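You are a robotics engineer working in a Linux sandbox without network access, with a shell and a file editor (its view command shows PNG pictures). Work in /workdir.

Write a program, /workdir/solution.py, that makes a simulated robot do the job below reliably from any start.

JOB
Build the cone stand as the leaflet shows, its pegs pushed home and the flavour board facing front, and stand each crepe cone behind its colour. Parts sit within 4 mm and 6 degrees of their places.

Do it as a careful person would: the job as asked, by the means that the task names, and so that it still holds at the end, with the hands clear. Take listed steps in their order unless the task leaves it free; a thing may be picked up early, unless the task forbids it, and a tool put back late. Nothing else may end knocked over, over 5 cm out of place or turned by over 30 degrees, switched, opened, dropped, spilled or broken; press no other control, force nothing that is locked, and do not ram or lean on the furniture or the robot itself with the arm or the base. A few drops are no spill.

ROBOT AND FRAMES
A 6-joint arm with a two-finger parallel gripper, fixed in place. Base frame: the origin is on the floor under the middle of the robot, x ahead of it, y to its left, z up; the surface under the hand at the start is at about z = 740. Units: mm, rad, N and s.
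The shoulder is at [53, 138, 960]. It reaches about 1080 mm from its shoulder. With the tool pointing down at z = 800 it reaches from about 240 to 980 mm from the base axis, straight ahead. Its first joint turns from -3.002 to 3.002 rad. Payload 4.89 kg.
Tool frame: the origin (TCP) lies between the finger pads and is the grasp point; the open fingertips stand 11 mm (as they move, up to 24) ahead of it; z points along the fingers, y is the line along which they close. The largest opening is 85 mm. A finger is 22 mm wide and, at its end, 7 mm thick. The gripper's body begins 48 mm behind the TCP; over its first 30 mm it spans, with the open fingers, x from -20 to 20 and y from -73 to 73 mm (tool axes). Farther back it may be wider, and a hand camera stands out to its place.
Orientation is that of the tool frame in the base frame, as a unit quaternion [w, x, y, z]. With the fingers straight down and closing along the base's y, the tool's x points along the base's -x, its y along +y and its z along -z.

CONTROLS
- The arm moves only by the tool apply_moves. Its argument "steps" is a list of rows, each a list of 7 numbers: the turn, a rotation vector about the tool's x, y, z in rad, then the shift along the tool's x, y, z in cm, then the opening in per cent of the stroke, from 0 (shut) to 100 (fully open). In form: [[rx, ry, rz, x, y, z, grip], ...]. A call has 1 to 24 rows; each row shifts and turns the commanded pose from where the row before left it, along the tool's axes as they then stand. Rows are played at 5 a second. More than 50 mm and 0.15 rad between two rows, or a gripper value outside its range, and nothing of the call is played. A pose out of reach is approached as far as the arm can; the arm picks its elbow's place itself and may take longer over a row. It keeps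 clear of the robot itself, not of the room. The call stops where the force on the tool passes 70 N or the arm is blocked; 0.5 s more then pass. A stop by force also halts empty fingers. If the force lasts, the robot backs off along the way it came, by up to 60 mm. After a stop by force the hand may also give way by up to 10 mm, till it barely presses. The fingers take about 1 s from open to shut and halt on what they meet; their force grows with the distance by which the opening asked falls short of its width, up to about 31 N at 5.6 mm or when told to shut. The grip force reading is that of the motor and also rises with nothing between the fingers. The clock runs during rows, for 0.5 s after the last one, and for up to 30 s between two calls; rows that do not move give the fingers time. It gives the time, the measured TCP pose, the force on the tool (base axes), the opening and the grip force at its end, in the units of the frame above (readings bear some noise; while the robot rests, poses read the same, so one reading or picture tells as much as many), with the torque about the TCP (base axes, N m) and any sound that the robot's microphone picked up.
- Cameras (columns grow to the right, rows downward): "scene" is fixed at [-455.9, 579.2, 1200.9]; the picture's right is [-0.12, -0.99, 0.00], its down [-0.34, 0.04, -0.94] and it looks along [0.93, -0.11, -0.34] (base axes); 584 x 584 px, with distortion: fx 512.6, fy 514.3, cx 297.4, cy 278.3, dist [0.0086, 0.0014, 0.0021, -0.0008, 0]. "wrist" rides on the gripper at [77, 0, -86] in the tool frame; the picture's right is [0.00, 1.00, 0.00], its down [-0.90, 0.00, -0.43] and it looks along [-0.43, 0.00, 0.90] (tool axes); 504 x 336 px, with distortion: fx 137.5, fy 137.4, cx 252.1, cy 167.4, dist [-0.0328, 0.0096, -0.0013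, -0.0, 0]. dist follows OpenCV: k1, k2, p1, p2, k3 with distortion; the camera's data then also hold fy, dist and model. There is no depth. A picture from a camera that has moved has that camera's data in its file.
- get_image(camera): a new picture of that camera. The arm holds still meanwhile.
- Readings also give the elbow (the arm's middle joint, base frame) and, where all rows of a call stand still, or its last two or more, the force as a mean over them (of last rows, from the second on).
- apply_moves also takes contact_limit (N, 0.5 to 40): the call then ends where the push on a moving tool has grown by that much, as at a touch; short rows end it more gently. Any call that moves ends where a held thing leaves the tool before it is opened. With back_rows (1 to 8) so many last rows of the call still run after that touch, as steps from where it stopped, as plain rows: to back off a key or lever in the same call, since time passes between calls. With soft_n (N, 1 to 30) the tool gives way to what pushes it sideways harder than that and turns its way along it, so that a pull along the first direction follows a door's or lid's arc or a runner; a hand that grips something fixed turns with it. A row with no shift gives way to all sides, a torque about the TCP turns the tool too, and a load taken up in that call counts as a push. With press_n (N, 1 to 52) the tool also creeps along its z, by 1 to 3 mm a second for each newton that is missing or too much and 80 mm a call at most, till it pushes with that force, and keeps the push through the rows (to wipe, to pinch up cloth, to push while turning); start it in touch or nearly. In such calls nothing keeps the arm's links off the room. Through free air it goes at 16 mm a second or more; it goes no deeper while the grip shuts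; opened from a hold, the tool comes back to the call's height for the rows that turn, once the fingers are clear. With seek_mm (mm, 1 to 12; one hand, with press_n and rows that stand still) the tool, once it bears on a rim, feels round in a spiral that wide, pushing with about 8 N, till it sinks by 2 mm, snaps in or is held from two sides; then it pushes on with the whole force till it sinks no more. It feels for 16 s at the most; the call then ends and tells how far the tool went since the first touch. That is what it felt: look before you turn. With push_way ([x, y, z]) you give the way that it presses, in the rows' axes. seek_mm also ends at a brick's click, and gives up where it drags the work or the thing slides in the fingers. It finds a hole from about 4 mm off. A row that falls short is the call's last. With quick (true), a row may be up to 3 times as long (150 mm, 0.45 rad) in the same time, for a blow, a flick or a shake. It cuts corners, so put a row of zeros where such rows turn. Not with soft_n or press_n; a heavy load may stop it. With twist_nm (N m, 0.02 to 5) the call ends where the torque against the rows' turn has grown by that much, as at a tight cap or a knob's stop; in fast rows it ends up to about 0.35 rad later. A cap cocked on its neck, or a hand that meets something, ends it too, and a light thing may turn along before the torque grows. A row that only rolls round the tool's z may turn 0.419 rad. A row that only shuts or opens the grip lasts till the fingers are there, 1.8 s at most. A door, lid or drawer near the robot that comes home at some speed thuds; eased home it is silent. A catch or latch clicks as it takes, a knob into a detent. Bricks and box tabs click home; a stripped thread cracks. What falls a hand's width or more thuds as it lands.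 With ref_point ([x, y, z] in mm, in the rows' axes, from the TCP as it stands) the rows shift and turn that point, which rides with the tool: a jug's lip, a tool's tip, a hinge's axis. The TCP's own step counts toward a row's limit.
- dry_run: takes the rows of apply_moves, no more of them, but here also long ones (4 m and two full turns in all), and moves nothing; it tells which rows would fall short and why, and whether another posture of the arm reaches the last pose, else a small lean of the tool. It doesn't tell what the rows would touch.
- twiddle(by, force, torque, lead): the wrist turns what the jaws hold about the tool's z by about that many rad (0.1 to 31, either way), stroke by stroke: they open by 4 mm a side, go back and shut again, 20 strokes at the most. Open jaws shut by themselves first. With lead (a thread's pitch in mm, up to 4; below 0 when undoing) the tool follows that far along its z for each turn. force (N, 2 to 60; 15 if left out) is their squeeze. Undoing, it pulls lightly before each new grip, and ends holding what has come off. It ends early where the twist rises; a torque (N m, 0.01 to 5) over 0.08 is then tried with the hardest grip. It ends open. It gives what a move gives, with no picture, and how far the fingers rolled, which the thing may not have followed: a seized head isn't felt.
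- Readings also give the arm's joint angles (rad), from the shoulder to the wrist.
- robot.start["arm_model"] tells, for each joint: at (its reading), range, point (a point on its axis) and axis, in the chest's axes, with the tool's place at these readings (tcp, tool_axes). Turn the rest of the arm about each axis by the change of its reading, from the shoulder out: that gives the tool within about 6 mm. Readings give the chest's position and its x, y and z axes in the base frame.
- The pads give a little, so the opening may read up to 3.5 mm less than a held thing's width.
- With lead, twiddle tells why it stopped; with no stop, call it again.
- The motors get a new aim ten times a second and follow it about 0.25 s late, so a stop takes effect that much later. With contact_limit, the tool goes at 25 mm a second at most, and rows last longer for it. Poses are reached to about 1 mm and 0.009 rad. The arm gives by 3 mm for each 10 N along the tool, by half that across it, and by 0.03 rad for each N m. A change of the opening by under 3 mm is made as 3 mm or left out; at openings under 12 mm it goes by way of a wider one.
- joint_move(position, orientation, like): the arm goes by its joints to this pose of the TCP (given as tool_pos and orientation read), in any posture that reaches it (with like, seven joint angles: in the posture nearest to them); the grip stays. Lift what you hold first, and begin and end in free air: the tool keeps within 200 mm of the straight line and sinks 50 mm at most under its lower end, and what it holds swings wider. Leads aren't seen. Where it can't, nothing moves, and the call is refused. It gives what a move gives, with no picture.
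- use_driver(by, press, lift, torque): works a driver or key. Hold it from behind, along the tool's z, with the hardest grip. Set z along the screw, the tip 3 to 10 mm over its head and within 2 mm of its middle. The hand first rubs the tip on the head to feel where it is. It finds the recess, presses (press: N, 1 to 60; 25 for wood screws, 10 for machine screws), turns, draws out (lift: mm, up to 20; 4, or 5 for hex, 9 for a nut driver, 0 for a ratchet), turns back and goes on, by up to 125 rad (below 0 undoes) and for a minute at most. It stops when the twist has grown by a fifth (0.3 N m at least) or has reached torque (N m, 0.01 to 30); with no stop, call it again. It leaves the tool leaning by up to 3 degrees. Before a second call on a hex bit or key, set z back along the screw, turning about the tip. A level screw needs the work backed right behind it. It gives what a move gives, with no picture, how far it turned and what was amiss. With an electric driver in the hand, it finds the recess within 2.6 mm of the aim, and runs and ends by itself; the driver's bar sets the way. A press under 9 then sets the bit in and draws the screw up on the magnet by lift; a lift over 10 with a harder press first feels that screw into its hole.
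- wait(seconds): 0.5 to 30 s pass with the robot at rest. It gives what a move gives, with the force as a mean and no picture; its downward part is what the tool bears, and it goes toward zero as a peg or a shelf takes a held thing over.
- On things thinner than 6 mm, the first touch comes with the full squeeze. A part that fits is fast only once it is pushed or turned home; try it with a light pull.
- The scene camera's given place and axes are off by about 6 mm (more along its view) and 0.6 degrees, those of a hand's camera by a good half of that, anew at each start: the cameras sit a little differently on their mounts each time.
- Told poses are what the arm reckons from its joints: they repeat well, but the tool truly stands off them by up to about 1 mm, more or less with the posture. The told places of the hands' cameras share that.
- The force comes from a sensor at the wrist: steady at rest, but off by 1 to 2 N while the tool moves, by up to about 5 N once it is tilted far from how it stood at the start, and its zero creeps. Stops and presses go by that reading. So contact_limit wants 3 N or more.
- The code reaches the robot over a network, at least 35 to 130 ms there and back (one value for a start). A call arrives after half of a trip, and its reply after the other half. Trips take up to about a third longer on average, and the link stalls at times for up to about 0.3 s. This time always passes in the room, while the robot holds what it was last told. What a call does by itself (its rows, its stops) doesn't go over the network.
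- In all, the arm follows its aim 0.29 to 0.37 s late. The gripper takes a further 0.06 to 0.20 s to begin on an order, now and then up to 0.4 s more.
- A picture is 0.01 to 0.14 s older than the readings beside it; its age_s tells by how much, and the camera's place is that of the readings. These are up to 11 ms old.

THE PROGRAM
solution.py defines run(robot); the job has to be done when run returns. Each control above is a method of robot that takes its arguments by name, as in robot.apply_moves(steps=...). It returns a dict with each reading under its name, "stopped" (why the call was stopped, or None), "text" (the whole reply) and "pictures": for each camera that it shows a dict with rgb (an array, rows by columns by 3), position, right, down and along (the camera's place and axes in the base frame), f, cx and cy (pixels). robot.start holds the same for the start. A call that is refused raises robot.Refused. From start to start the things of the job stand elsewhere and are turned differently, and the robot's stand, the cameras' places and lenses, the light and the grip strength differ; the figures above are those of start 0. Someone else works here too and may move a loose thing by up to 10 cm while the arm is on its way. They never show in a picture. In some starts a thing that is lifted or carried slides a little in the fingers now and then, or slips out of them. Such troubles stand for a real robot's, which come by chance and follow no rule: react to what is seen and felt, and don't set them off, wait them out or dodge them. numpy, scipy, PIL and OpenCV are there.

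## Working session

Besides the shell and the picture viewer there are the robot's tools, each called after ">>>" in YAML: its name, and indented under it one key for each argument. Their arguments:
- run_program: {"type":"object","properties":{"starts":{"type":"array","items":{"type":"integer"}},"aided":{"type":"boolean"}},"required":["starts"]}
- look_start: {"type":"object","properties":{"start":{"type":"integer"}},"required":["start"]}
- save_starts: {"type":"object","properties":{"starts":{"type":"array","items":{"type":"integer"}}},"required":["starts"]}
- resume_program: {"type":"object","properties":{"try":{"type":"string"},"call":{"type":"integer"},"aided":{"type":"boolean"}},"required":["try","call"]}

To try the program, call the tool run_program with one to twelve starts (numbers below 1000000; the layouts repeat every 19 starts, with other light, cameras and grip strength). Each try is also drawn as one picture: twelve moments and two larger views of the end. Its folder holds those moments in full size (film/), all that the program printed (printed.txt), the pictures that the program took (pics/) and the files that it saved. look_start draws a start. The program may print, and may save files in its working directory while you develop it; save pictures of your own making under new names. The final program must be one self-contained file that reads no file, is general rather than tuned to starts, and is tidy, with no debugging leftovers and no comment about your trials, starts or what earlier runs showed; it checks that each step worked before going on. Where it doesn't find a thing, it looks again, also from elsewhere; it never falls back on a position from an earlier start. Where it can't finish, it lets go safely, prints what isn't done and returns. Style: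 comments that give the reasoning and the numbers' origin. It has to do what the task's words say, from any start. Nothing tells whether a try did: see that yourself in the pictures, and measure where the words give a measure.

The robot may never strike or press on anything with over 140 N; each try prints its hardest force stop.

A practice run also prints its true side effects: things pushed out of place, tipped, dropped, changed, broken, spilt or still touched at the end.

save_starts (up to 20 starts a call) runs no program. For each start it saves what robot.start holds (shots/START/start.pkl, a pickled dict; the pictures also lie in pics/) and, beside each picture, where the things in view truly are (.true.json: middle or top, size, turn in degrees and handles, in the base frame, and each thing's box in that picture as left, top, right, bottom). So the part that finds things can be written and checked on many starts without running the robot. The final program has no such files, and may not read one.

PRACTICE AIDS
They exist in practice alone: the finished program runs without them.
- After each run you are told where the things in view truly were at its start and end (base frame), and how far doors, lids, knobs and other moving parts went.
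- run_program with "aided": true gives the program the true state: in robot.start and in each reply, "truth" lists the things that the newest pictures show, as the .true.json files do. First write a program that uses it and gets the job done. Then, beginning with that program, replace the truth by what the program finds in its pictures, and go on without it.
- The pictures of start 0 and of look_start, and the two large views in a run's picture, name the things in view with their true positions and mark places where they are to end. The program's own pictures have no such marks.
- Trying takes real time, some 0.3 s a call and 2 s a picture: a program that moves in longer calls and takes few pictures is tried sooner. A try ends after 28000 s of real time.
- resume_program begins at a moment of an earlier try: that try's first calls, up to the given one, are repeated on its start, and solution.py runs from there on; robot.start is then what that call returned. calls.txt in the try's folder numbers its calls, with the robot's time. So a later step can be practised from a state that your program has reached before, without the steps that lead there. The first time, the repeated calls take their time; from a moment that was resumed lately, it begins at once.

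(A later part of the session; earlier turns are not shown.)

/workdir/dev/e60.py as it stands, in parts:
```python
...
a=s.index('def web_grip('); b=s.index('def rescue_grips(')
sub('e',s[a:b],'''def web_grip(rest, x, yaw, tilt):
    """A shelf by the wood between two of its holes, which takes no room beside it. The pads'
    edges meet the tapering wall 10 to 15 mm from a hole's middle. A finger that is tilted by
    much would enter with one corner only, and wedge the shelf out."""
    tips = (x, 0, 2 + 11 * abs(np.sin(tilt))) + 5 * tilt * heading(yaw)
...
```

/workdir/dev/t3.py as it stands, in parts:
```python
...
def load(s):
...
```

```bash
cd /workdir && python3 -c "
import glob,json,cv2,numpy as np
f=sorted(glob.glob('runs/063_start1014/pics/*wrist.png'))
for x in f[-72:-38]:
    j=json.load(open(x[:-4]+'.json')); print(x[-13:-10],j['position'],j['along'])
"
```

```text
632 [617.0, 208.8, 1074.0] [-0.0075, 0.464, -0.8858]
636 [614.3, 209.3, 1115.1] [0.0018, 0.4602, -0.8879]
638 [615.5, 209.3, 1075.2] [0.0015, 0.4603, -0.8878]
641 [615.5, 208.3, 1114.3] [-0.0027, 0.4624, -0.8866]
643 [615.5, 208.6, 1074.7] [-0.0026, 0.4626, -0.8866]
646 [615.9, 208.7, 1114.9] [-0.0015, 0.4616, -0.887]
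648 [616.0, 209.8, 1074.7] [-0.0013, 0.4617, -0.8871]
651 [615.9, 209.7, 1012.0] [-0.0005, 0.4613, -0.8872]
655 [616.5, 208.9, 1114.2] [-0.0056, 0.4637, -0.886]
657 [616.7, 208.8, 1074.5] [-0.0056, 0.4637, -0.886]
659 [616.9, 208.9, 1011.3] [-0.0056, 0.464, -0.8859]
664 [615.6, 205.7, 1072.0] [0.0024, 0.462, -0.8869]
668 [604.7, 468.4, 1140.1] [-0.0665, -0.4236, -0.9034]
670 [474.0, 378.9, 1139.9] [0.4218, -0.0891, -0.9023]
672 [560.4, 244.0, 1140.8] [0.0971, 0.4131, -0.9055]
674 [697.2, 324.3, 1139.9] [-0.4166, 0.1181, -0.9014]
678 [641.9, 400.6, 1101.4] [-0.0943, -0.4204, -0.9024]
680 [505.4, 317.8, 1101.6] [0.4182, -0.1104, -0.9016]
682 [583.5, 178.2, 1101.7] [0.1224, 0.4143, -0.9019]
684 [725.9, 251.6, 1101.1] [-0.4119, 0.1371, -0.9009]
686 [550.2, 53.7, 1187.1] [0.4301, 0.0463, -0.9016]
688 [466.7, 237.2, 1188.0] [0.3837, 0.1901, -0.9037]
690 [337.8, 399.8, 1187.8] [0.2748, 0.3315, -0.9025]
692 [145.3, 543.5, 1187.9] [0.1103, 0.4161, -0.9026]
694 [229.4, 622.2, 1164.7] [0.2197, 0.6085, -0.7626]
696 [464.9, 414.9, 1164.1] [0.4845, 0.4333, -0.76]
698 [661.1, 174.7, 1163.6] [0.6263, 0.1692, -0.761]
700 [584.8, 481.2, 1083.8] [-0.1014, -0.4176, -0.9029]
702 [446.9, 401.2, 1074.3] [0.4143, -0.1178, -0.9024]
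705 [522.1, 260.6, 1044.0] [0.1305, 0.4102, -0.9026]
709 [664.6, 330.5, 1084.9] [-0.4026, 0.1448, -0.9039]
712 [653.7, 398.3, 1101.6] [-0.1375, -0.4099, -0.9018]
714 [508.8, 330.4, 1101.7] [0.4055, -0.157, -0.9005]
716 [572.2, 183.0, 1102.1] [0.1674, 0.3942, -0.9036]
```

```bash
cd /workdir && python3 -c "
import glob,json,cv2,numpy as np
f=sorted(glob.glob('runs/063_start1014/pics/*wrist.png'))
for x in f[-86:-70]:
    j=json.load(open(x[:-4]+'.json')); print(x[-13:-10],j['position'],j['along'])
ims=[]
for n in (632,638,651,659,664,672):
    im=cv2.imread(f'runs/063_start1014/pics/{n}_wrist.png')
    im=(255*(im/255)**.7).astype(np.uint8)[100:336,150:354]
    im=cv2.resize(im,None,fx=2.5,fy=2.5,interpolation=cv2.INTER_CUBIC); cv2.putText(im,str(n),(5,25),0,1,(0,255,255),2); ims.append(im)
cv2.imwrite('v/a.png',np.vstack([np.hstack(ims[:3]),np.hstack(ims[3:])]))
"
```

```text
585 [441.8, 382.8, 1096.6] [0.4483, 0.0095, -0.8939]
587 [442.7, 383.6, 1056.4] [0.4483, 0.0093, -0.8938]
589 [441.5, 384.3, 992.0] [0.4545, 0.0068, -0.8907]
594 [440.1, 384.1, 1054.5] [0.4545, 0.0071, -0.8907]
598 [708.5, 263.3, 1067.1] [0.113, -0.4172, -0.9018]
601 [711.8, 265.1, 997.4] [0.0954, -0.4211, -0.902]
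610 [713.4, 265.2, 1018.4] [0.0884, -0.4229, -0.9018]
614 [617.3, 209.9, 1114.1] [-0.0028, 0.4618, -0.8869]
616 [617.4, 209.7, 1074.2] [-0.0029, 0.4615, -0.8871]
619 [616.9, 208.9, 1114.5] [-0.0031, 0.4614, -0.8872]
622 [617.1, 208.8, 1074.6] [-0.0032, 0.4615, -0.8871]
625 [616.3, 208.6, 1113.9] [-0.0031, 0.4615, -0.8871]
627 [616.6, 208.5, 1074.3] [-0.0031, 0.4618, -0.887]
630 [616.6, 208.7, 1113.8] [-0.0073, 0.4639, -0.8859]
632 [617.0, 208.8, 1074.0] [-0.0075, 0.464, -0.8858]
636 [614.3, 209.3, 1115.1] [0.0018, 0.4602, -0.8879]
```

View /workdir/v/a.png

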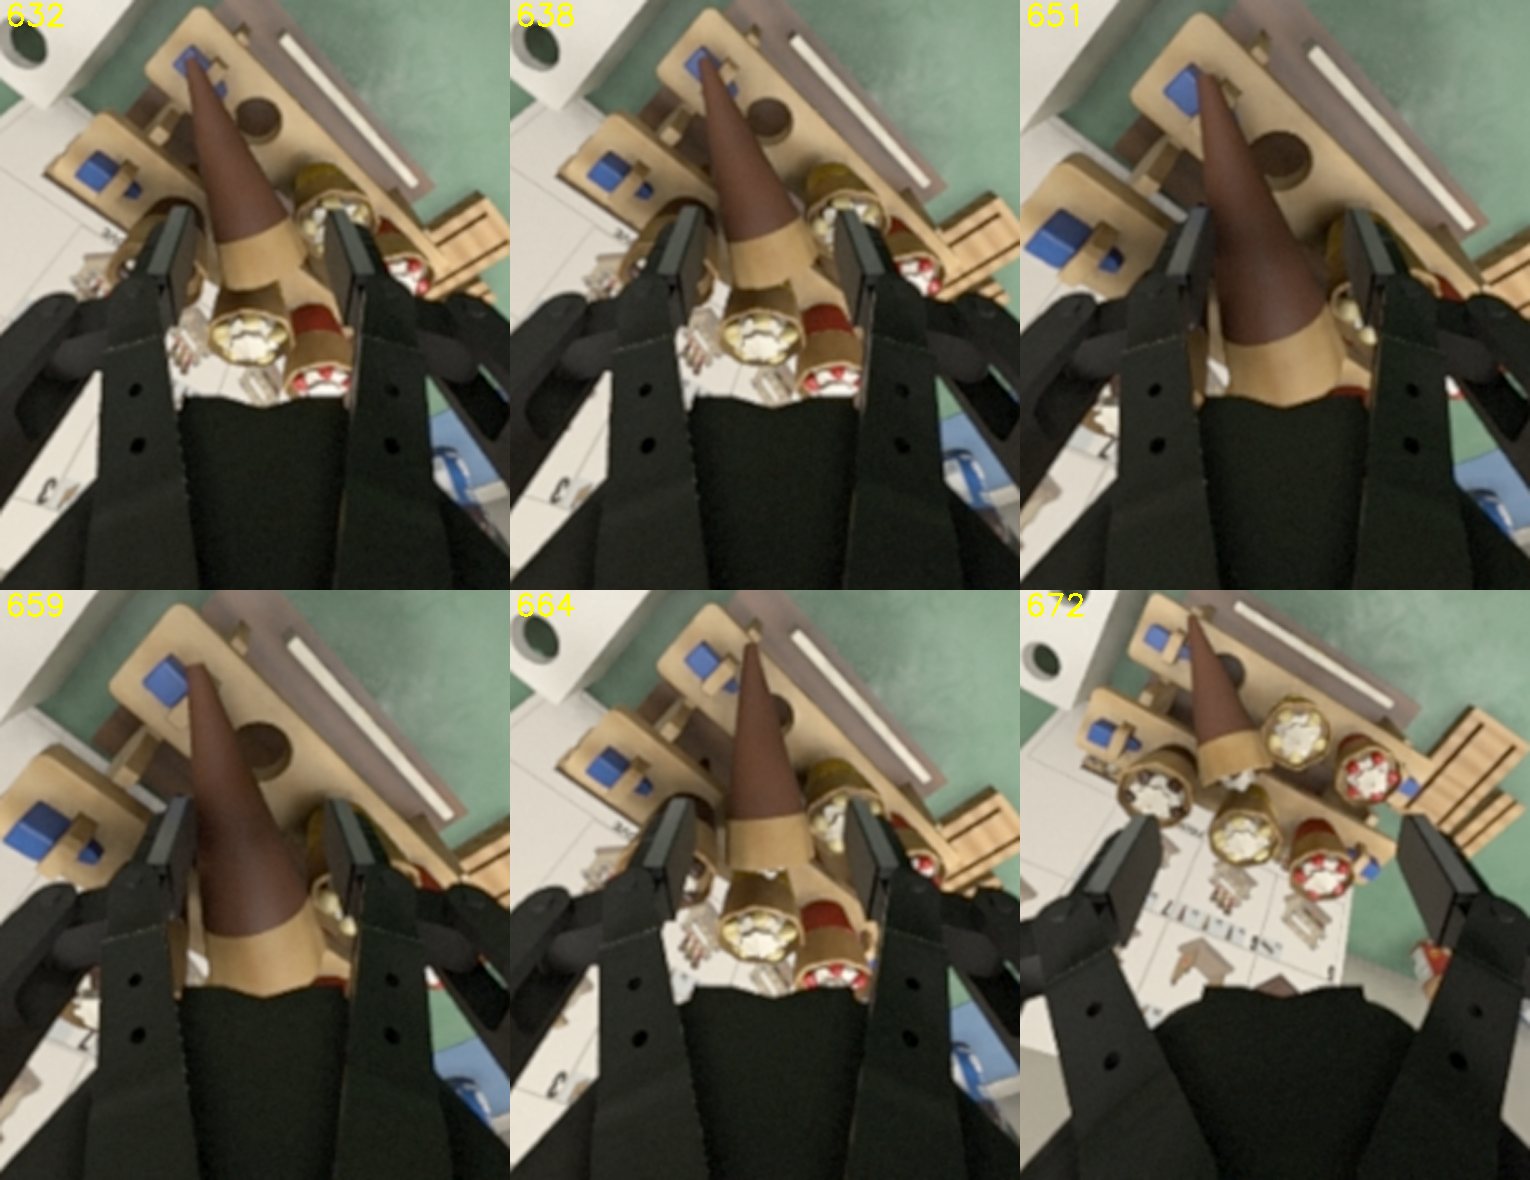

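```bash
cd /workdir && python3 -c "
import glob,json,cv2,numpy as np
ims=[]
for n in (587,610,614,616,619,622):
    im=cv2.imread(f'runs/063_start1014/pics/{n}_wrist.png')
    im=(255*(im/255)**.7).astype(np.uint8)[100:336,150:354]
    im=cv2.resize(im,None,fx=2.5,fy=2.5,interpolation=cv2.INTER_CUBIC); cv2.putText(im,str(n),(5,25),0,1,(0,255,255),2); ims.append(im)
cv2.imwrite('v/a.png',np.vstack([np.hstack(ims[:3]),np.hstack(ims[3:])]))
"
```

```text
(no output)
```

View /workdir/v/a.png

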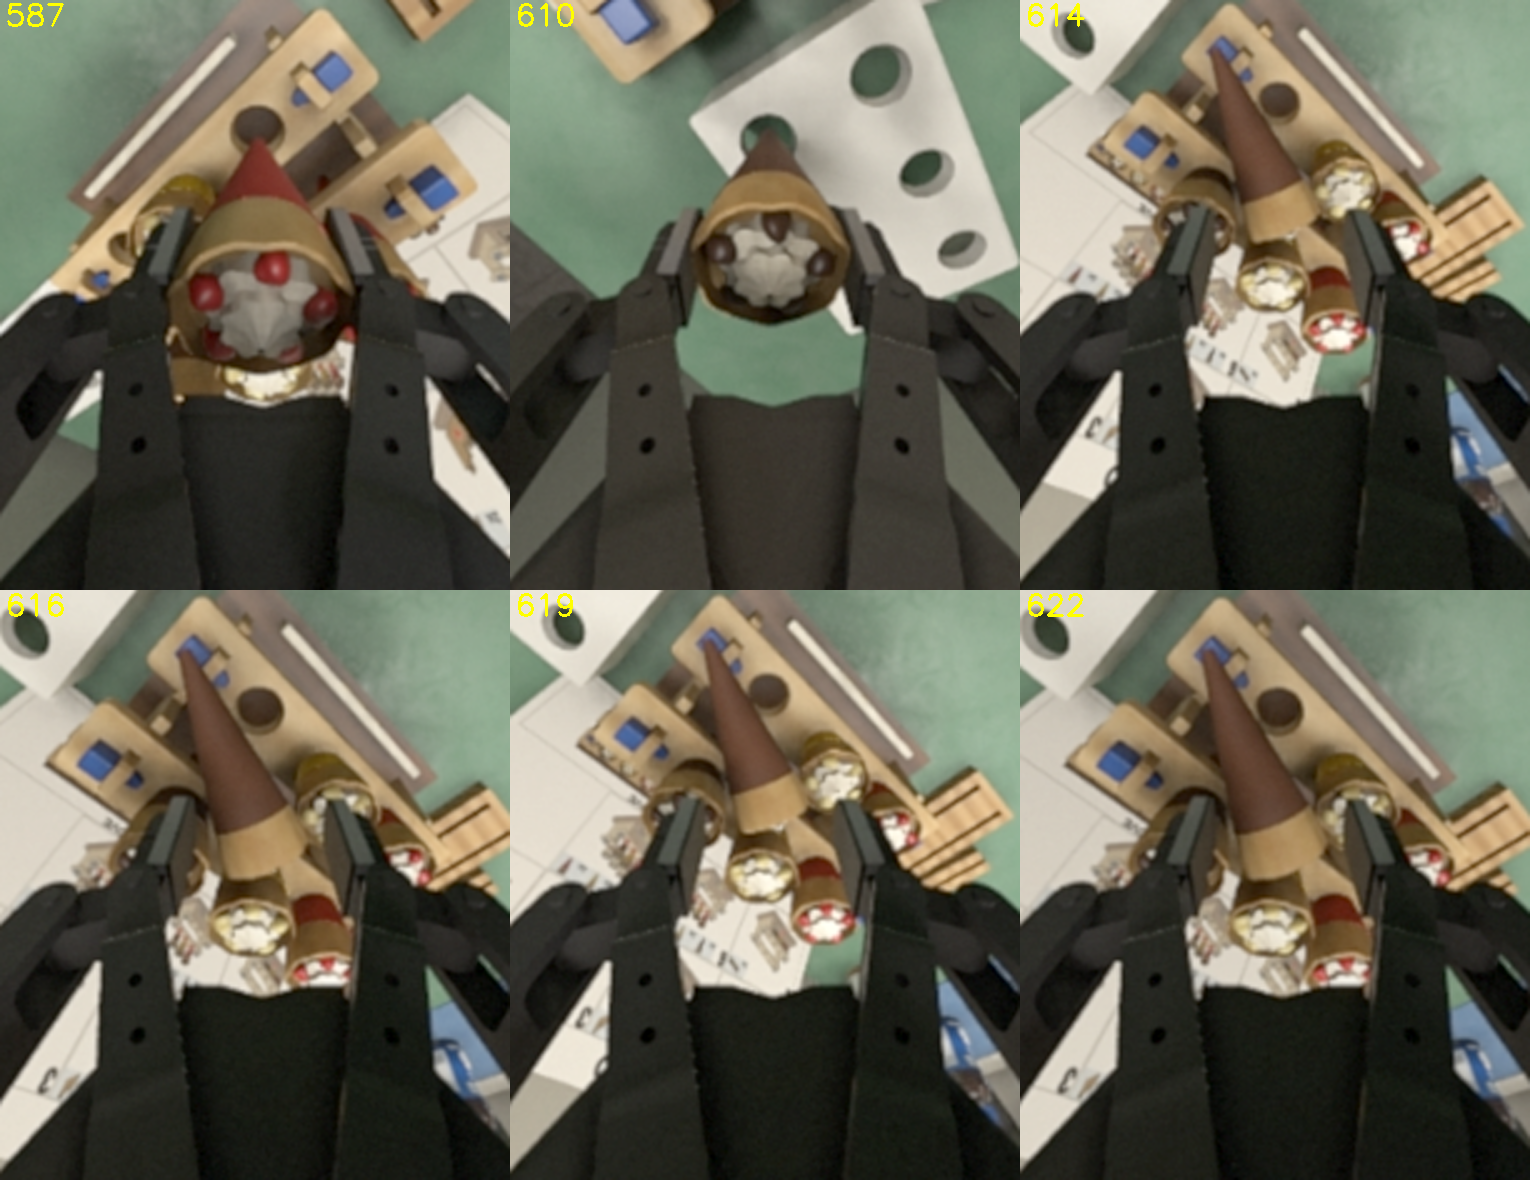

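```bash
cd /workdir && python3 -c "
import glob,json,cv2,numpy as np
f=sorted(glob.glob('runs/063_start1014/pics/*wrist.png'))
for x in f[-122:-79]:
    j=json.load(open(x[:-4]+'.json')); print(x[-13:-10],j['position'],j['along'])
"; grep -n "CONE\b\|class Cone" src/a_geometry.py; sed -n '/^class Cone/,/^[a-zA-Z]/p' src/a_geometry.py | head -60; grep -n "def tip_reach" -A8 src/a_geometry.py
```

```text
423 [453.8, 221.3, 976.5] [0.301, 0.313, -0.9007]
441 [915.4, 235.7, 1040.8] [-0.3543, -0.2415, -0.9034]
443 [739.9, 273.8, 1040.7] [0.2269, -0.3634, -0.9036]
445 [695.6, 99.1, 1040.2] [0.3744, 0.2169, -0.9016]
447 [868.5, 48.7, 1040.2] [-0.2004, 0.3805, -0.9028]
449 [703.7, 138.4, 1067.8] [0.4311, -0.0129, -0.9022]
451 [703.1, 136.4, 997.5] [0.4294, -0.0005, -0.9031]
463 [704.0, 134.9, 1018.7] [0.4294, 0.0106, -0.9031]
466 [658.1, 455.8, 1134.5] [-0.2247, -0.3867, -0.8944]
468 [658.5, 457.3, 1095.7] [-0.2174, -0.3886, -0.8953]
470 [658.9, 456.6, 1032.3] [-0.2214, -0.3872, -0.8951]
475 [660.5, 458.4, 1094.3] [-0.2276, -0.3945, -0.8903]
479 [816.5, 263.3, 1067.1] [0.1073, -0.413, -0.9044]
481 [815.6, 263.2, 997.4] [0.1074, -0.4133, -0.9043]
490 [815.3, 263.2, 1020.2] [0.1087, -0.4147, -0.9034]
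494 [518.8, 492.2, 1137.9] [0.3113, -0.322, -0.8941]
496 [518.3, 491.9, 1097.8] [0.311, -0.3219, -0.8943]
498 [518.7, 492.2, 1034.0] [0.3112, -0.3219, -0.8941]
503 [517.4, 493.1, 1095.0] [0.3144, -0.3192, -0.894]
507 [707.3, 242.7, 1068.1] [0.4297, -0.0002, -0.903]
509 [707.0, 241.5, 997.3] [0.4293, -0.0006, -0.9031]
520 [706.2, 245.7, 1018.2] [0.4289, -0.0189, -0.9032]
524 [612.7, 396.1, 1136.1] [0.3244, -0.311, -0.8933]
526 [613.9, 396.4, 1096.6] [0.3146, -0.3125, -0.8963]
528 [614.4, 396.5, 1032.3] [0.3147, -0.3124, -0.8964]
533 [612.0, 397.3, 1096.9] [0.3215, -0.314, -0.8933]
537 [756.3, 82.6, 1068.4] [0.4286, -0.0016, -0.9035]
539 [754.4, 82.2, 997.9] [0.4293, 0.0022, -0.9032]
550 [754.7, 80.9, 1018.4] [0.4313, 0.0104, -0.9021]
554 [514.5, 282.1, 1094.7] [0.311, 0.3261, -0.8927]
556 [514.1, 282.5, 1054.5] [0.3146, 0.3236, -0.8924]
558 [515.8, 284.1, 992.4] [0.3042, 0.3096, -0.9009]
563 [518.4, 282.8, 1053.8] [0.2893, 0.314, -0.9043]
567 [869.0, 209.7, 1067.2] [0.1055, -0.414, -0.9041]
570 [867.5, 210.6, 997.1] [0.1076, -0.4163, -0.9028]
581 [863.1, 209.6, 1019.2] [0.1341, -0.4086, -0.9028]
585 [441.8, 382.8, 1096.6] [0.4483, 0.0095, -0.8939]
587 [442.7, 383.6, 1056.4] [0.4483, 0.0093, -0.8938]
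589 [441.5, 384.3, 992.0] [0.4545, 0.0068, -0.8907]
594 [440.1, 384.1, 1054.5] [0.4545, 0.0071, -0.8907]
598 [708.5, 263.3, 1067.1] [0.113, -0.4172, -0.9018]
601 [711.8, 265.1, 997.4] [0.0954, -0.4211, -0.902]
610 [713.4, 265.2, 1018.4] [0.0884, -0.4229, -0.9018]
198:class ConeShape:
284:CONE = ConeShape()
307:    "cone": [lying(CONE, Y, QUARTER - .2)]}
class ConeShape:
    """A crepe cone, with its origin at its tip. Its outline depends on where the eye is."""
    RIM, SLEEVE, TOP = 129., 104., 139.
    rough = 2.  # its rim waves by 2 mm, so edges are matched twice as loosely

    def __init__(self):
        self.skin = np.vstack([self.ring(z, 36, 0)[:, 0] for z in np.arange(self.RIM, 0, -8)]
                              + [np.c_[circle(0, 0, r), np.full(24, z)]
                                 for r, z in ((19, self.RIM + 6), (8, self.TOP))])
        self.middle = self.TOP / 2 * UP
        self.cream = np.vstack([np.c_[circle(0, 0, r, 12), np.full(12, self.TOP - .6 * r)]
                                for r in (3, 6, 9)])
        self.crepe = np.vstack([np.c_[circle(0, 0, r), np.full(24, z)] for r, z in (
            (24.6, 109), (25, 116), (25.4, 123), (23, self.RIM))])

    def radius(self, z):
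        return np.interp(z, [0, self.SLEEVE, self.RIM], [2, 23.8, 25.2])

    def ring(self, z, n, up):
        out = np.c_[circle(0, 0, 1, n), np.zeros(n)]
        return np.stack([out * self.radius(z) + z * UP, np.cross(UP, out), out + up * UP], 1)

    def edges(self, eye):
        rows = [self.ring(self.RIM, 48, 1), self.ring(self.SLEEVE, 36, 0)]
        slope = .21
        z = np.arange(4, self.RIM - 4, 3.)
        # The line of sight grazes the flank where the flank's normal is square to it.
        grazing = (self.radius(0) + slope * eye[2]) / max(norm(eye[:2]), 1e-6)
        if abs(grazing) < .9:
            for side in (-1, 1):
                out = heading(np.arctan2(eye[1], eye[0]) + side * np.arccos(grazing))
                at = self.radius(z)[:, None] * out + z[:, None] * UP
                rows.append(np.stack(np.broadcast_arrays(at, UP + slope * out, 2 * out), 1))
        return np.vstack(rows)

    def hides(self, points, eye):
        far = norm(eye - points, 1)[:, None]
        ray = (eye - points) / far
        nearest = -(points[:, :2] * ray[:, :2]).sum(1) / ((ray[:, :2] ** 2).sum(1) + 1e-9)
        at_rim = (self.RIM - 1 - points[:, 2]) / np.where(abs(ray[:, 2]) < 1e-6, 1e-6, ray[:, 2])
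        t = np.c_[at_rim, nearest[:, None] + np.linspace(-30, 30, 13)].clip(1, far)
        at = points[:, None] + t[..., None] * ray[:, None]
        inside = (at[..., 2] > 0) & (at[..., 2] < self.RIM)
        return (inside & (norm(at[..., :2], 2) < self.radius(at[..., 2]) - .3)).any(1)


# The kit's measures, from close pictures of its parts. In the plinth's frame x runs to the
# right and y to the back, as seen from the stand's front.
PLINTH_TOP = 26.
310:def tip_reach(opening):
311-    """How far the fingertips stand ahead of the TCP: they swing on links of 57.5 mm, which
312-    gives the stated 11 mm when open and 24 mm when shut."""
313-    return np.sqrt(57.5 ** 2 - (opening / 2 - 5.7) ** 2) - 33
314-
315-
316-def hand_shape(opening):
317-    """The gripper in the tool's frame, grown by about 2 mm, to mask it in pictures."""
318-    half, tip = opening / 2, tip_reach(opening)
```

```bash
cd /workdir && python3 -c "
import glob,json,cv2,numpy as np
f=sorted(glob.glob('runs/063_start1021/pics/*wrist.png'))
for x in f[28:48]:
    j=json.load(open(x[:-4]+'.json')); print(x[-13:-10],j['position'],j['along'])
"; sed -n 105,150p runs/063_start1021/calls.txt | paste - - - -; grep -l DROPPED runs/*/trace.txt | wc -l; grep -H "DROPPED" runs/0[0-4]*/trace.txt runs/05[0-2]*/trace.txt | cut -c1-150 | head -70
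```

```text
117 [426.1, 349.0, 992.0] [0.3493, -0.2441, -0.9047]
126 [454.8, 396.5, 973.6] [0.378, -0.2655, -0.887]
129 [457.6, 394.8, 970.7] [0.3503, -0.2508, -0.9025]
135 [457.3, 392.7, 1007.5] [0.3527, -0.2409, -0.9041]
141 [321.4, 325.3, 933.7] [-0.3486, 0.2584, -0.9009]
143 [322.6, 324.7, 863.1] [-0.3491, 0.2582, -0.9008]
148 [322.3, 324.4, 877.6] [-0.349, 0.2579, -0.9009]
153 [530.8, 501.5, 1073.7] [0.3545, -0.2436, -0.9027]
155 [530.3, 502.1, 1035.9] [0.3552, -0.2511, -0.9005]
159 [558.4, 486.5, 1140.4] [-0.0886, -0.4241, -0.9012]
161 [423.4, 402.2, 1140.3] [0.4192, -0.1061, -0.9016]
163 [503.1, 263.1, 1140.6] [0.1195, 0.4154, -0.9018]
165 [644.0, 337.9, 1140.7] [-0.4118, 0.1323, -0.9016]
169 [620.4, 547.1, 1100.6] [-0.155, -0.4035, -0.9018]
171 [474.0, 484.4, 1100.6] [0.3976, -0.1669, -0.9022]
173 [532.9, 335.6, 1101.0] [0.1797, 0.3904, -0.9029]
176 [682.2, 387.2, 1101.5] [-0.3821, 0.1957, -0.9032]
180 [647.3, 563.5, 1045.1] [-0.2016, -0.3801, -0.9027]
182 [494.2, 518.3, 1045.2] [0.3742, -0.2105, -0.9031]
184 [533.6, 363.4, 1045.0] [0.226, 0.3673, -0.9022]
105 201.2 s get_image	106 202.6 s apply_moves	107 204.1 s apply_moves	108 204.2 s get_image
109 209.1 s apply_moves	110 210.2 s apply_moves	111 212.2 s apply_moves	112 213.5 s apply_moves
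113 213.6 s get_image	114 215.2 s apply_moves	115 220.7 s apply_moves	116 221.6 s apply_moves
117 223.5 s apply_moves	118 223.6 s get_image	119 225.4 s apply_moves	120 225.5 s get_image
121 226.7 s apply_moves	122 228.2 s apply_moves	123 230.5 s apply_moves	124 232.0 s apply_moves
125 232.1 s get_image	126 234.8 s apply_moves	127 240.4 s apply_moves	128 241.5 s apply_moves
129 241.6 s get_image	130 243.6 s apply_moves	131 243.7 s get_image	132 245.9 s apply_moves
133 248.9 s apply_moves	134 249.0 s get_image	135 252.5 s apply_moves	136 252.6 s get_image
137 256.1 s apply_moves	138 256.2 s get_image	139 259.8 s apply_moves	140 259.8 s get_image
141 266.6 s apply_moves	142 270.1 s apply_moves	143 270.2 s get_image	144 273.8 s apply_moves
145 273.8 s get_image	146 277.4 s apply_moves	147 277.4 s get_image	148 281.0 s apply_moves
149 281.1 s get_image	150 295.2 s apply_moves		
43
runs/017_start0/trace.txt:DROPPED cone the part slipped out of the fingers [841.3 290.4 868.8]
runs/017_start1/trace.txt:DROPPED peg the part slipped out of the fingers [720.9 267.7 932.4]
runs/017_start3/trace.txt:DROPPED shelf the part slipped out of the fingers [305.4 362.3 791.3]
runs/017_start3/trace.txt:DROPPED peg the part slipped out of the fingers [123.4 519.0 959.1]
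runs/032_start13/trace.txt:DROPPED peg the part slipped out of the fingers [717.2 -2.0 771.1]
runs/032_start13/trace.txt:DROPPED peg the part slipped out of the fingers [711.0 3.1 771.7]
runs/032_start13/trace.txt:DROPPED peg the part slipped out of the fingers [691.3 20.6 770.2]
runs/032_start14/trace.txt:DROPPED cone the cone is no longer in the fingers [617.5 368.4 946.8]
runs/032_start16/trace.txt:DROPPED cone the part slipped out of the fingers [950.8 276.0 853.1]
runs/032_start16/trace.txt:DROPPED cone the cone is no longer in the fingers [560.7 534.5 1042.8]
runs/032_start16/trace.txt:DROPPED cone the cone is no longer in the fingers [952.2 277.7 930.4]
runs/032_start16/trace.txt:DROPPED cone the cone is no longer in the fingers [951.0 278.7 931.3]
runs/032_start16/trace.txt:DROPPED cone the cone is no longer in the fingers [951.5 278.6 931.3]
runs/032_start16/trace.txt:DROPPED cone the cone is no longer in the fingers [952.2 278.6 930.9]
runs/032_start16/trace.txt:DROPPED cone the cone is no longer in the fingers [951.0 278.0 930.6]
runs/032_start16/trace.txt:DROPPED cone the cone is no longer in the fingers [950.7 277.4 931.5]
runs/032_start16/trace.txt:DROPPED cone the cone is no longer in the fingers [950.3 279.2 931.1]
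runs/032_start16/trace.txt:DROPPED cone the cone is no longer in the fingers [950.2 278.3 932.2]
runs/032_start16/trace.txt:DROPPED cone the cone is no longer in the fingers [951.5 277.3 931.5]
runs/032_start16/trace.txt:DROPPED cone the cone is no longer in the fingers [949.6 278.9 931.4]
runs/034_start17/trace.txt:DROPPED peg the part slipped out of the fingers [742.6 346.0 964.8]
runs/034_start17/trace.txt:DROPPED peg the part slipped out of the fingers [640.3 291.5 859.8]
runs/042_start23/trace.txt:DROPPED shelf the part slipped out of the fingers [534.7 146.6 790.9]
runs/042_start256/trace.txt:DROPPED shelf the part slipped out of the fingers [224.8 483.8 791.9]
runs/042_start298/trace.txt:DROPPED peg the part slipped out of the fingers [400.8 472.1 937.0]
runs/043_start200/trace.txt:DROPPED shelf let fall [398.4 474.9 922.2]
runs/043_start200/trace.txt:DROPPED shelf let fall [672.2 390.7 969.6]
runs/043_start200/trace.txt:DROPPED peg let fall [622.3 261.0 880.0]
runs/043_start200/trace.txt:DROPPED peg let fall [508.3 619.3 892.5]
runs/043_start201/trace.txt:#51 DROPPED peg let fall [670.6 454.2 934.1]
runs/043_start202/trace.txt:DROPPED shelf let fall [668.6 542.2 980.2]
runs/043_start203/trace.txt:DROPPED shelf let fall [592.2 320.8 970.3]
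runs/043_start203/trace.txt:#56 DROPPED peg let fall [743.2 -33.3 876.5]
runs/043_start203/trace.txt:DROPPED peg let fall [146.5 448.7 797.1]
runs/043_start203/trace.txt:DROPPED peg let fall [63.9 512.5 796.5]
runs/043_start204/trace.txt:DROPPED shelf let fall [492.4 254.5 951.1]
runs/043_start204/trace.txt:DROPPED shelf let fall [261.6 370.2 936.3]
runs/043_start204/trace.txt:DROPPED peg let fall [650.6 -22.3 930.4]
runs/043_start204/trace.txt:DROPPED peg let fall [260.3 516.9 918.4]
runs/043_start204/trace.txt:DROPPED peg let fall [733.0 67.6 959.2]
runs/043_start205/trace.txt:DROPPED shelf let fall [495.2 374.0 970.3]
runs/043_start205/trace.txt:DROPPED peg let fall [562.8 153.7 874.5]
runs/044_start200/trace.txt:DROPPED shelf let fall [398.9 474.5 922.7]
runs/044_start200/trace.txt:DROPPED shelf let fall [673.4 390.4 969.7]
runs/044_start200/trace.txt:DROPPED peg let fall [663.2 224.6 774.0]
runs/044_start200/trace.txt:#93 DROPPED peg let fall [410.5 546.8 884.1]
runs/044_start200/trace.txt:#110 DROPPED peg let fall [801.2 334.0 969.6]
runs/044_start202/trace.txt:#51 DROPPED peg let fall [748.1 254.0 860.2]
runs/044_start204/trace.txt:DROPPED shelf let fall [491.5 257.9 950.9]
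runs/044_start204/trace.txt:DROPPED shelf the part slipped out of the fingers [485.1 224.3 846.4]
runs/044_start206/trace.txt:#77 DROPPED peg let fall [737.7 164.2 796.1]
runs/044_start206/trace.txt:#94 DROPPED peg let fall [209.6 655.1 797.1]
runs/044_start207/trace.txt:DROPPED shelf let fall [554.0 476.9 951.2]
runs/044_start208/trace.txt:#70 DROPPED peg let fall [183.9 702.8 796.4]
runs/045_start204/trace.txt:DROPPED shelf the part slipped out of the fingers [498.3 155.9 792.1]
runs/045_start204/trace.txt:DROPPED shelf let fall [261.3 369.7 936.3]
runs/045_start207/trace.txt:DROPPED cheek the part slipped out of the fingers [674.3 439.1 914.6]
runs/045_start207/trace.txt:DROPPED shelf let fall [556.2 467.5 951.7]
runs/045_start207/trace.txt:DROPPED shelf the part slipped out of the fingers [550.9 339.9 791.3]
runs/045_start207/trace.txt:DROPPED shelf let fall [584.9 598.5 976.0]
runs/045_start207/trace.txt:DROPPED shelf the part slipped out of the fingers [661.4 592.3 952.7]
runs/046_start17/trace.txt:DROPPED shelf let fall [572.3 595.7 973.6]
runs/046_start201/trace.txt:DROPPED shelf let fall [639.9 651.8 985.1]
runs/046_start203/trace.txt:DROPPED shelf let fall [555.7 120.1 950.5]
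runs/046_start205/trace.txt:DROPPED shelf let fall [440.2 176.9 871.3]
runs/046_start207/trace.txt:DROPPED shelf let fall [665.6 603.3 984.0]
runs/046_start283/trace.txt:DROPPED shelf let fall [338.5 573.6 791.5]
runs/047_start203/trace.txt:DROPPED shelf the part slipped out of the fingers [324.7 351.4 792.0]
runs/048_start301/trace.txt:DROPPED shelf the part slipped out of the fingers [368.4 499.9 937.3]
runs/048_start301/trace.txt:DROPPED peg the part slipped out of the fingers [271.8 671.8 846.4]
```

```bash
cd /workdir && python3 -c "
import glob,json,cv2,numpy as np
ims=[]
for n in (148,153,155,169,171,176):
    im=cv2.imread(f'runs/063_start1021/pics/{n}_wrist.png')
    im=(255*(im/255)**.7).astype(np.uint8)[70:280,100:404]
    im=cv2.resize(im,None,fx=2,fy=2,interpolation=cv2.INTER_CUBIC); cv2.putText(im,str(n),(5,25),0,1,(0,255,255),2); ims.append(im)
cv2.imwrite('v/a.png',np.vstack([np.hstack(ims[:2]),np.hstack(ims[2:4]),np.hstack(ims[4:])]))
"; cat dev/hook.py; cat dev/ex11.py; cat dev/res.py
```

```text
# ---- development hooks (not part of the final program)
import pickle, time, traceback, base64
np.set_printoptions(suppress=True, precision=2, linewidth=200)
LOG = {'views': [], 'fits': [], 'points': [], 'text': []}
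STATE = None; CALLS = [0]; JOB = []; EVENTS = []
def _f(x):
    if isinstance(x, (float, np.floating)): return '%.2f' % x if abs(x) > .1 else '%.3f' % x
    if isinstance(x, np.ndarray): return '[' + ' '.join(('%.1f' if abs(x).max() > .5 else '%.3f') % v for v in x.ravel()) + ']'
    if isinstance(x, list): return '(' + ' '.join(map(_f, x)) + ')'
    return str(x)
def trace(*a):
    line = ' '.join(map(_f, a)); LOG['text'].append(line)
    if a[0].isupper(): EVENTS.append(line[:90])
class Proxy:
    def __init__(s, r): s.r = r; s.Refused = r.Refused; s.start = STATE['start'] if STATE else r.start
    def __getattr__(s, n):
        def f(**k):
            CALLS[0] += 1; r = getattr(s.r, n)(**k)
            for l in r['text'].split('\n'):
                if any(w in l for w in ('sound', 'click', 'thud')): trace('heard', l[:100])
            if r.get('stopped') and 'contact_limit' not in k: trace('stopped', r['stopped'][:100])
            return r
        return f
_look, _fit, _run = Arm.look, fit, run
_SH = {'plinth': PLINTH, 'cheek': CHEEK, 'shelf': SHELF, 'peg': PEG, 'board': BOARD, 'cone': CONE, 'rack': RACK, 'holder': HOLDER, 'tray': TRAY, 'leaflet': LEAFLET}
def _snap(ts): return [(t.name, t.at.copy(), t.sunk) for t in ts if t is not None]
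def _plain(r): return {k: x for k, x in r.items() if k not in ('truth', 'pictures')}
def _enc(x):
    if isinstance(x, Thing): return ('T', {k: v for k, v in x.__dict__.items() if k != 'shape'}, [k for k, v in _SH.items() if v is x.shape][0])
    if isinstance(x, list): return [_enc(y) for y in x]
    return None if isinstance(x, Grip) else x
def _dec(x):
    if isinstance(x, tuple) and x and isinstance(x[0], str) and x[0] == 'T':
        t = Thing(x[1]['name'], _SH[x[2] if len(x) > 2 else x[1]['name']], None); t.__dict__.update(x[1]); return t
    if isinstance(x, list): return [_dec(y) for y in x]
    return x
def ground_of(p):
    g = Ground.__new__(Ground); g.height = p['bare'][0]; g.bare = np.unpackbits(p['bare'][1]).reshape(600, 600); axis = (np.arange(600) - 299.5) * 5
    g.grid = np.stack(np.meshgrid(axis, axis, [g.height], indexing='ij'), -1)[:, :, 0]; return g
def checkpoint(job, tag):
    a = job.arm
    LOG['points'].append(dict(tag=tag, call=CALLS[0], view=len(LOG['views']), start=_plain(a.robot.start), mount=dict(a.mount.__dict__), aim=a.aim, opening=a.opening, reading=_plain(a.reading),
                              job={k: _enc(v) for k, v in job.__dict__.items() if k not in ('arm', '_again', 'ground', 'layovers')}, bare=job.ground and (job.ground.height, np.packbits(job.ground.bare))))
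    trace('== point', len(LOG['points']) - 1, tag, 'call', CALLS[0], 't', a.reading['time_s'])
_survey, _do, _init, _search = Job.survey, Job.attempt, Job.__init__, Job.search
def __init__(self, robot):
    _init(self, robot); JOB.append(self)
    if STATE:
        a = self.arm; a.mount.__dict__.update(STATE['mount']); a.aim, a.opening, a.reading = STATE['aim'], STATE['opening'], STATE['reading']
        self.__dict__.update({k: _dec(v) for k, v in STATE['job'].items()}); CALLS[0] = STATE['call']; self.ground = ground_of(STATE)
def survey(self, *a):
    if not STATE or hasattr(self, '_again'): _survey(self, *a)
    self._again = 1
def do(self, step):
    checkpoint(self, STEPS[step][0]); return _do(self, step)
def search(self, thing):
    trace('searching', thing.name, thing.middle); _search(self, thing)
    T = [t for t in LOG['views'][-1][2] or [] if thing.name in t['name'] and (thing.name != 'cone' or 'crepe' in t['name'])]
    if T: t = min(T, key=lambda t: norm(thing.middle - t['centre'])); trace('found', thing.middle, thing.at[2, :3], 'truth', t['centre'], t['tilt'])
Job.__init__, Job.survey, Job.attempt, Job.search = __init__, survey, do, search
def look(self):
    r = self.robot.get_image(camera='wrist')
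    v = View(r['pictures']['wrist'], self.reading, self.mount); v.index = len(LOG['views'])
    LOG['views'].append((r['pictures']['wrist'], _plain(self.reading), r.get('truth')))
    LOG['mount'] = self.mount
    trace('#%d' % v.index)
    return v
Arm.look = look
def fit(group, views, others=(), leeway=ON_TABLE, reaches=COARSE, frame=None):
    a = _snap(group); q = _fit(group, views, others, leeway, reaches, frame)
    LOG['fits'].append(dict(views=[v.index for v in views], start=a, end=_snap(group), others=_snap(others), leeway=leeway, reaches=reaches, frame=frame, q=q))
    return q
def run(robot):
    t0 = time.process_time()
    try: _run(Proxy(robot))
    except Exception: trace('crash', traceback.format_exc()); print(traceback.format_exc()[-300:])
    finally:
        if JOB and JOB[0].plinth: checkpoint(JOB[0], 'end')
        if 'mount' in LOG: LOG['mount'] = dict(LOG['mount'].__dict__)
        pickle.dump(LOG, open('log.pkl', 'wb'))
        open('trace.txt', 'w').write(''.join(l + (' ' if l[0] == '#' else '\n') for l in LOG['text']))
        print('built', len(JOB[0].built), 'cpu %.0f' % (time.process_time() - t0), verdict() if LOG['views'] else '', '|'.join(EVENTS)[:500])
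Arm.torque = property(lambda s: np.array(s.reading['torque']))
_poke = Job.poke
def poke(self, at, limit=4):
    arm = self.arm; torque, z = arm.torque, arm.at[2, 3]; free = _poke(self, at, limit)
    trace("poke", free, arm.at[2, 3] - z, arm.force, arm.torque - torque); return free
Job.poke = poke
def verdict():
    T = max([v[2] or [] for v in LOG['views'][-4:]], key=len)
    for v in LOG['views'][-4:]: T = T + [t for t in v[2] or [] if all(norm(np.subtract(t['centre'], u['centre'])) > 5 or t['name'] != u['name'] for u in T)]
    P = [t for t in T if 'plinth' in t['name']]
    if not P: return 'no truth'
    P = level(np.subtract(P[0]['centre'], 13 * UP), np.radians(P[0]['yaw'])); out = []
    for name, seat in STEPS:
        C = [t for t in T if (name if name != 'cone' else 'crepe') in t['name']]
        mid = put(P @ seat, _SH[name].middle)
        if C:
            t = min(C, key=lambda t: norm(mid - t['centre'])); out.append((name, norm(mid - t['centre']), t['tilt'], t['name'].split()[0][0]))
    return 'seen %d worst %s tilt %d %s' % (len(out), ' '.join('%s %.1f' % (n, max([o[1] for o in out if o[0] == n], default=-1)) for n in COUNTS), max(o[2] for o in out), ''.join(o[3] for o in out if o[0] == 'cone'))

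# ---- experiment: parts are let fall on purpose, to try the recovery
ODDS = {'peg': .8, 'shelf': .6}; UNTIL = 8
_play, _take, _hover, _open = Arm.play, Job.take, Job.hover, Job.open_steps
EX = dict(rng=None, left=None, done=set())
def take(self, thing, seat):
    if EX['rng'] is None: EX['rng'] = np.random.default_rng(int(abs(self.arm.robot.start['pictures']['scene']['position'][0]) * 1000) + SEED)
    step = self.open_steps()[0]; EX['left'] = None
    if step not in EX['done']:
        EX['done'].add(step)
        if EX['rng'].random() < ODDS.get(thing.name, 0): EX['left'] = int(EX['rng'].integers(2, 34))
    _take(self, thing, seat)
def play(self, rows, **options):
    job = JOB[0]
    if job.held and EX['left'] is not None and 'contact_limit' not in options:
        if len(rows) <= EX['left']: EX['left'] -= len(rows)
        else:
            k, EX['left'] = EX['left'], None
            if k > 20: _play(self, rows[:k - 3]); rows, k = rows[k - 3:], 3
            g = self.opening / .85; wide = (self.width + 10) / .85
            steps = [[*map(float, r), g if i < k else wide] for i, r in enumerate(rows[:k + 2])] + [[0] * 6 + [wide]] * 2
            self.robot.apply_moves(steps=steps)
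            self.reading = self.robot.apply_moves(steps=[[0] * 6 + [g]]); self.aim = self.at
            raise Dropped('let fall')
    return _play(self, rows, **options)
def hover(self, seat, offset):
    _hover(self, seat, offset); EX['left'] = None
Arm.play, Job.take, Job.hover = play, take, hover
Job.open_steps = lambda self: [s for s in _open(self) if s < UNTIL]
SEED = 0
import pickle,glob,sys,base64
f=glob.glob(f'/workdir/runs/{sys.argv[1]}*/log.pkl')[0]
p=pickle.load(open(f,'rb'))['points'][int(sys.argv[2])]
open('/workdir/dev/state.py','w').write('\nSTATE = pickle.loads(base64.b64decode(%r))\n'%base64.b64encode(pickle.dumps(p)))
print(f.split('/')[-2],'call',p['call'],p['tag'])
```

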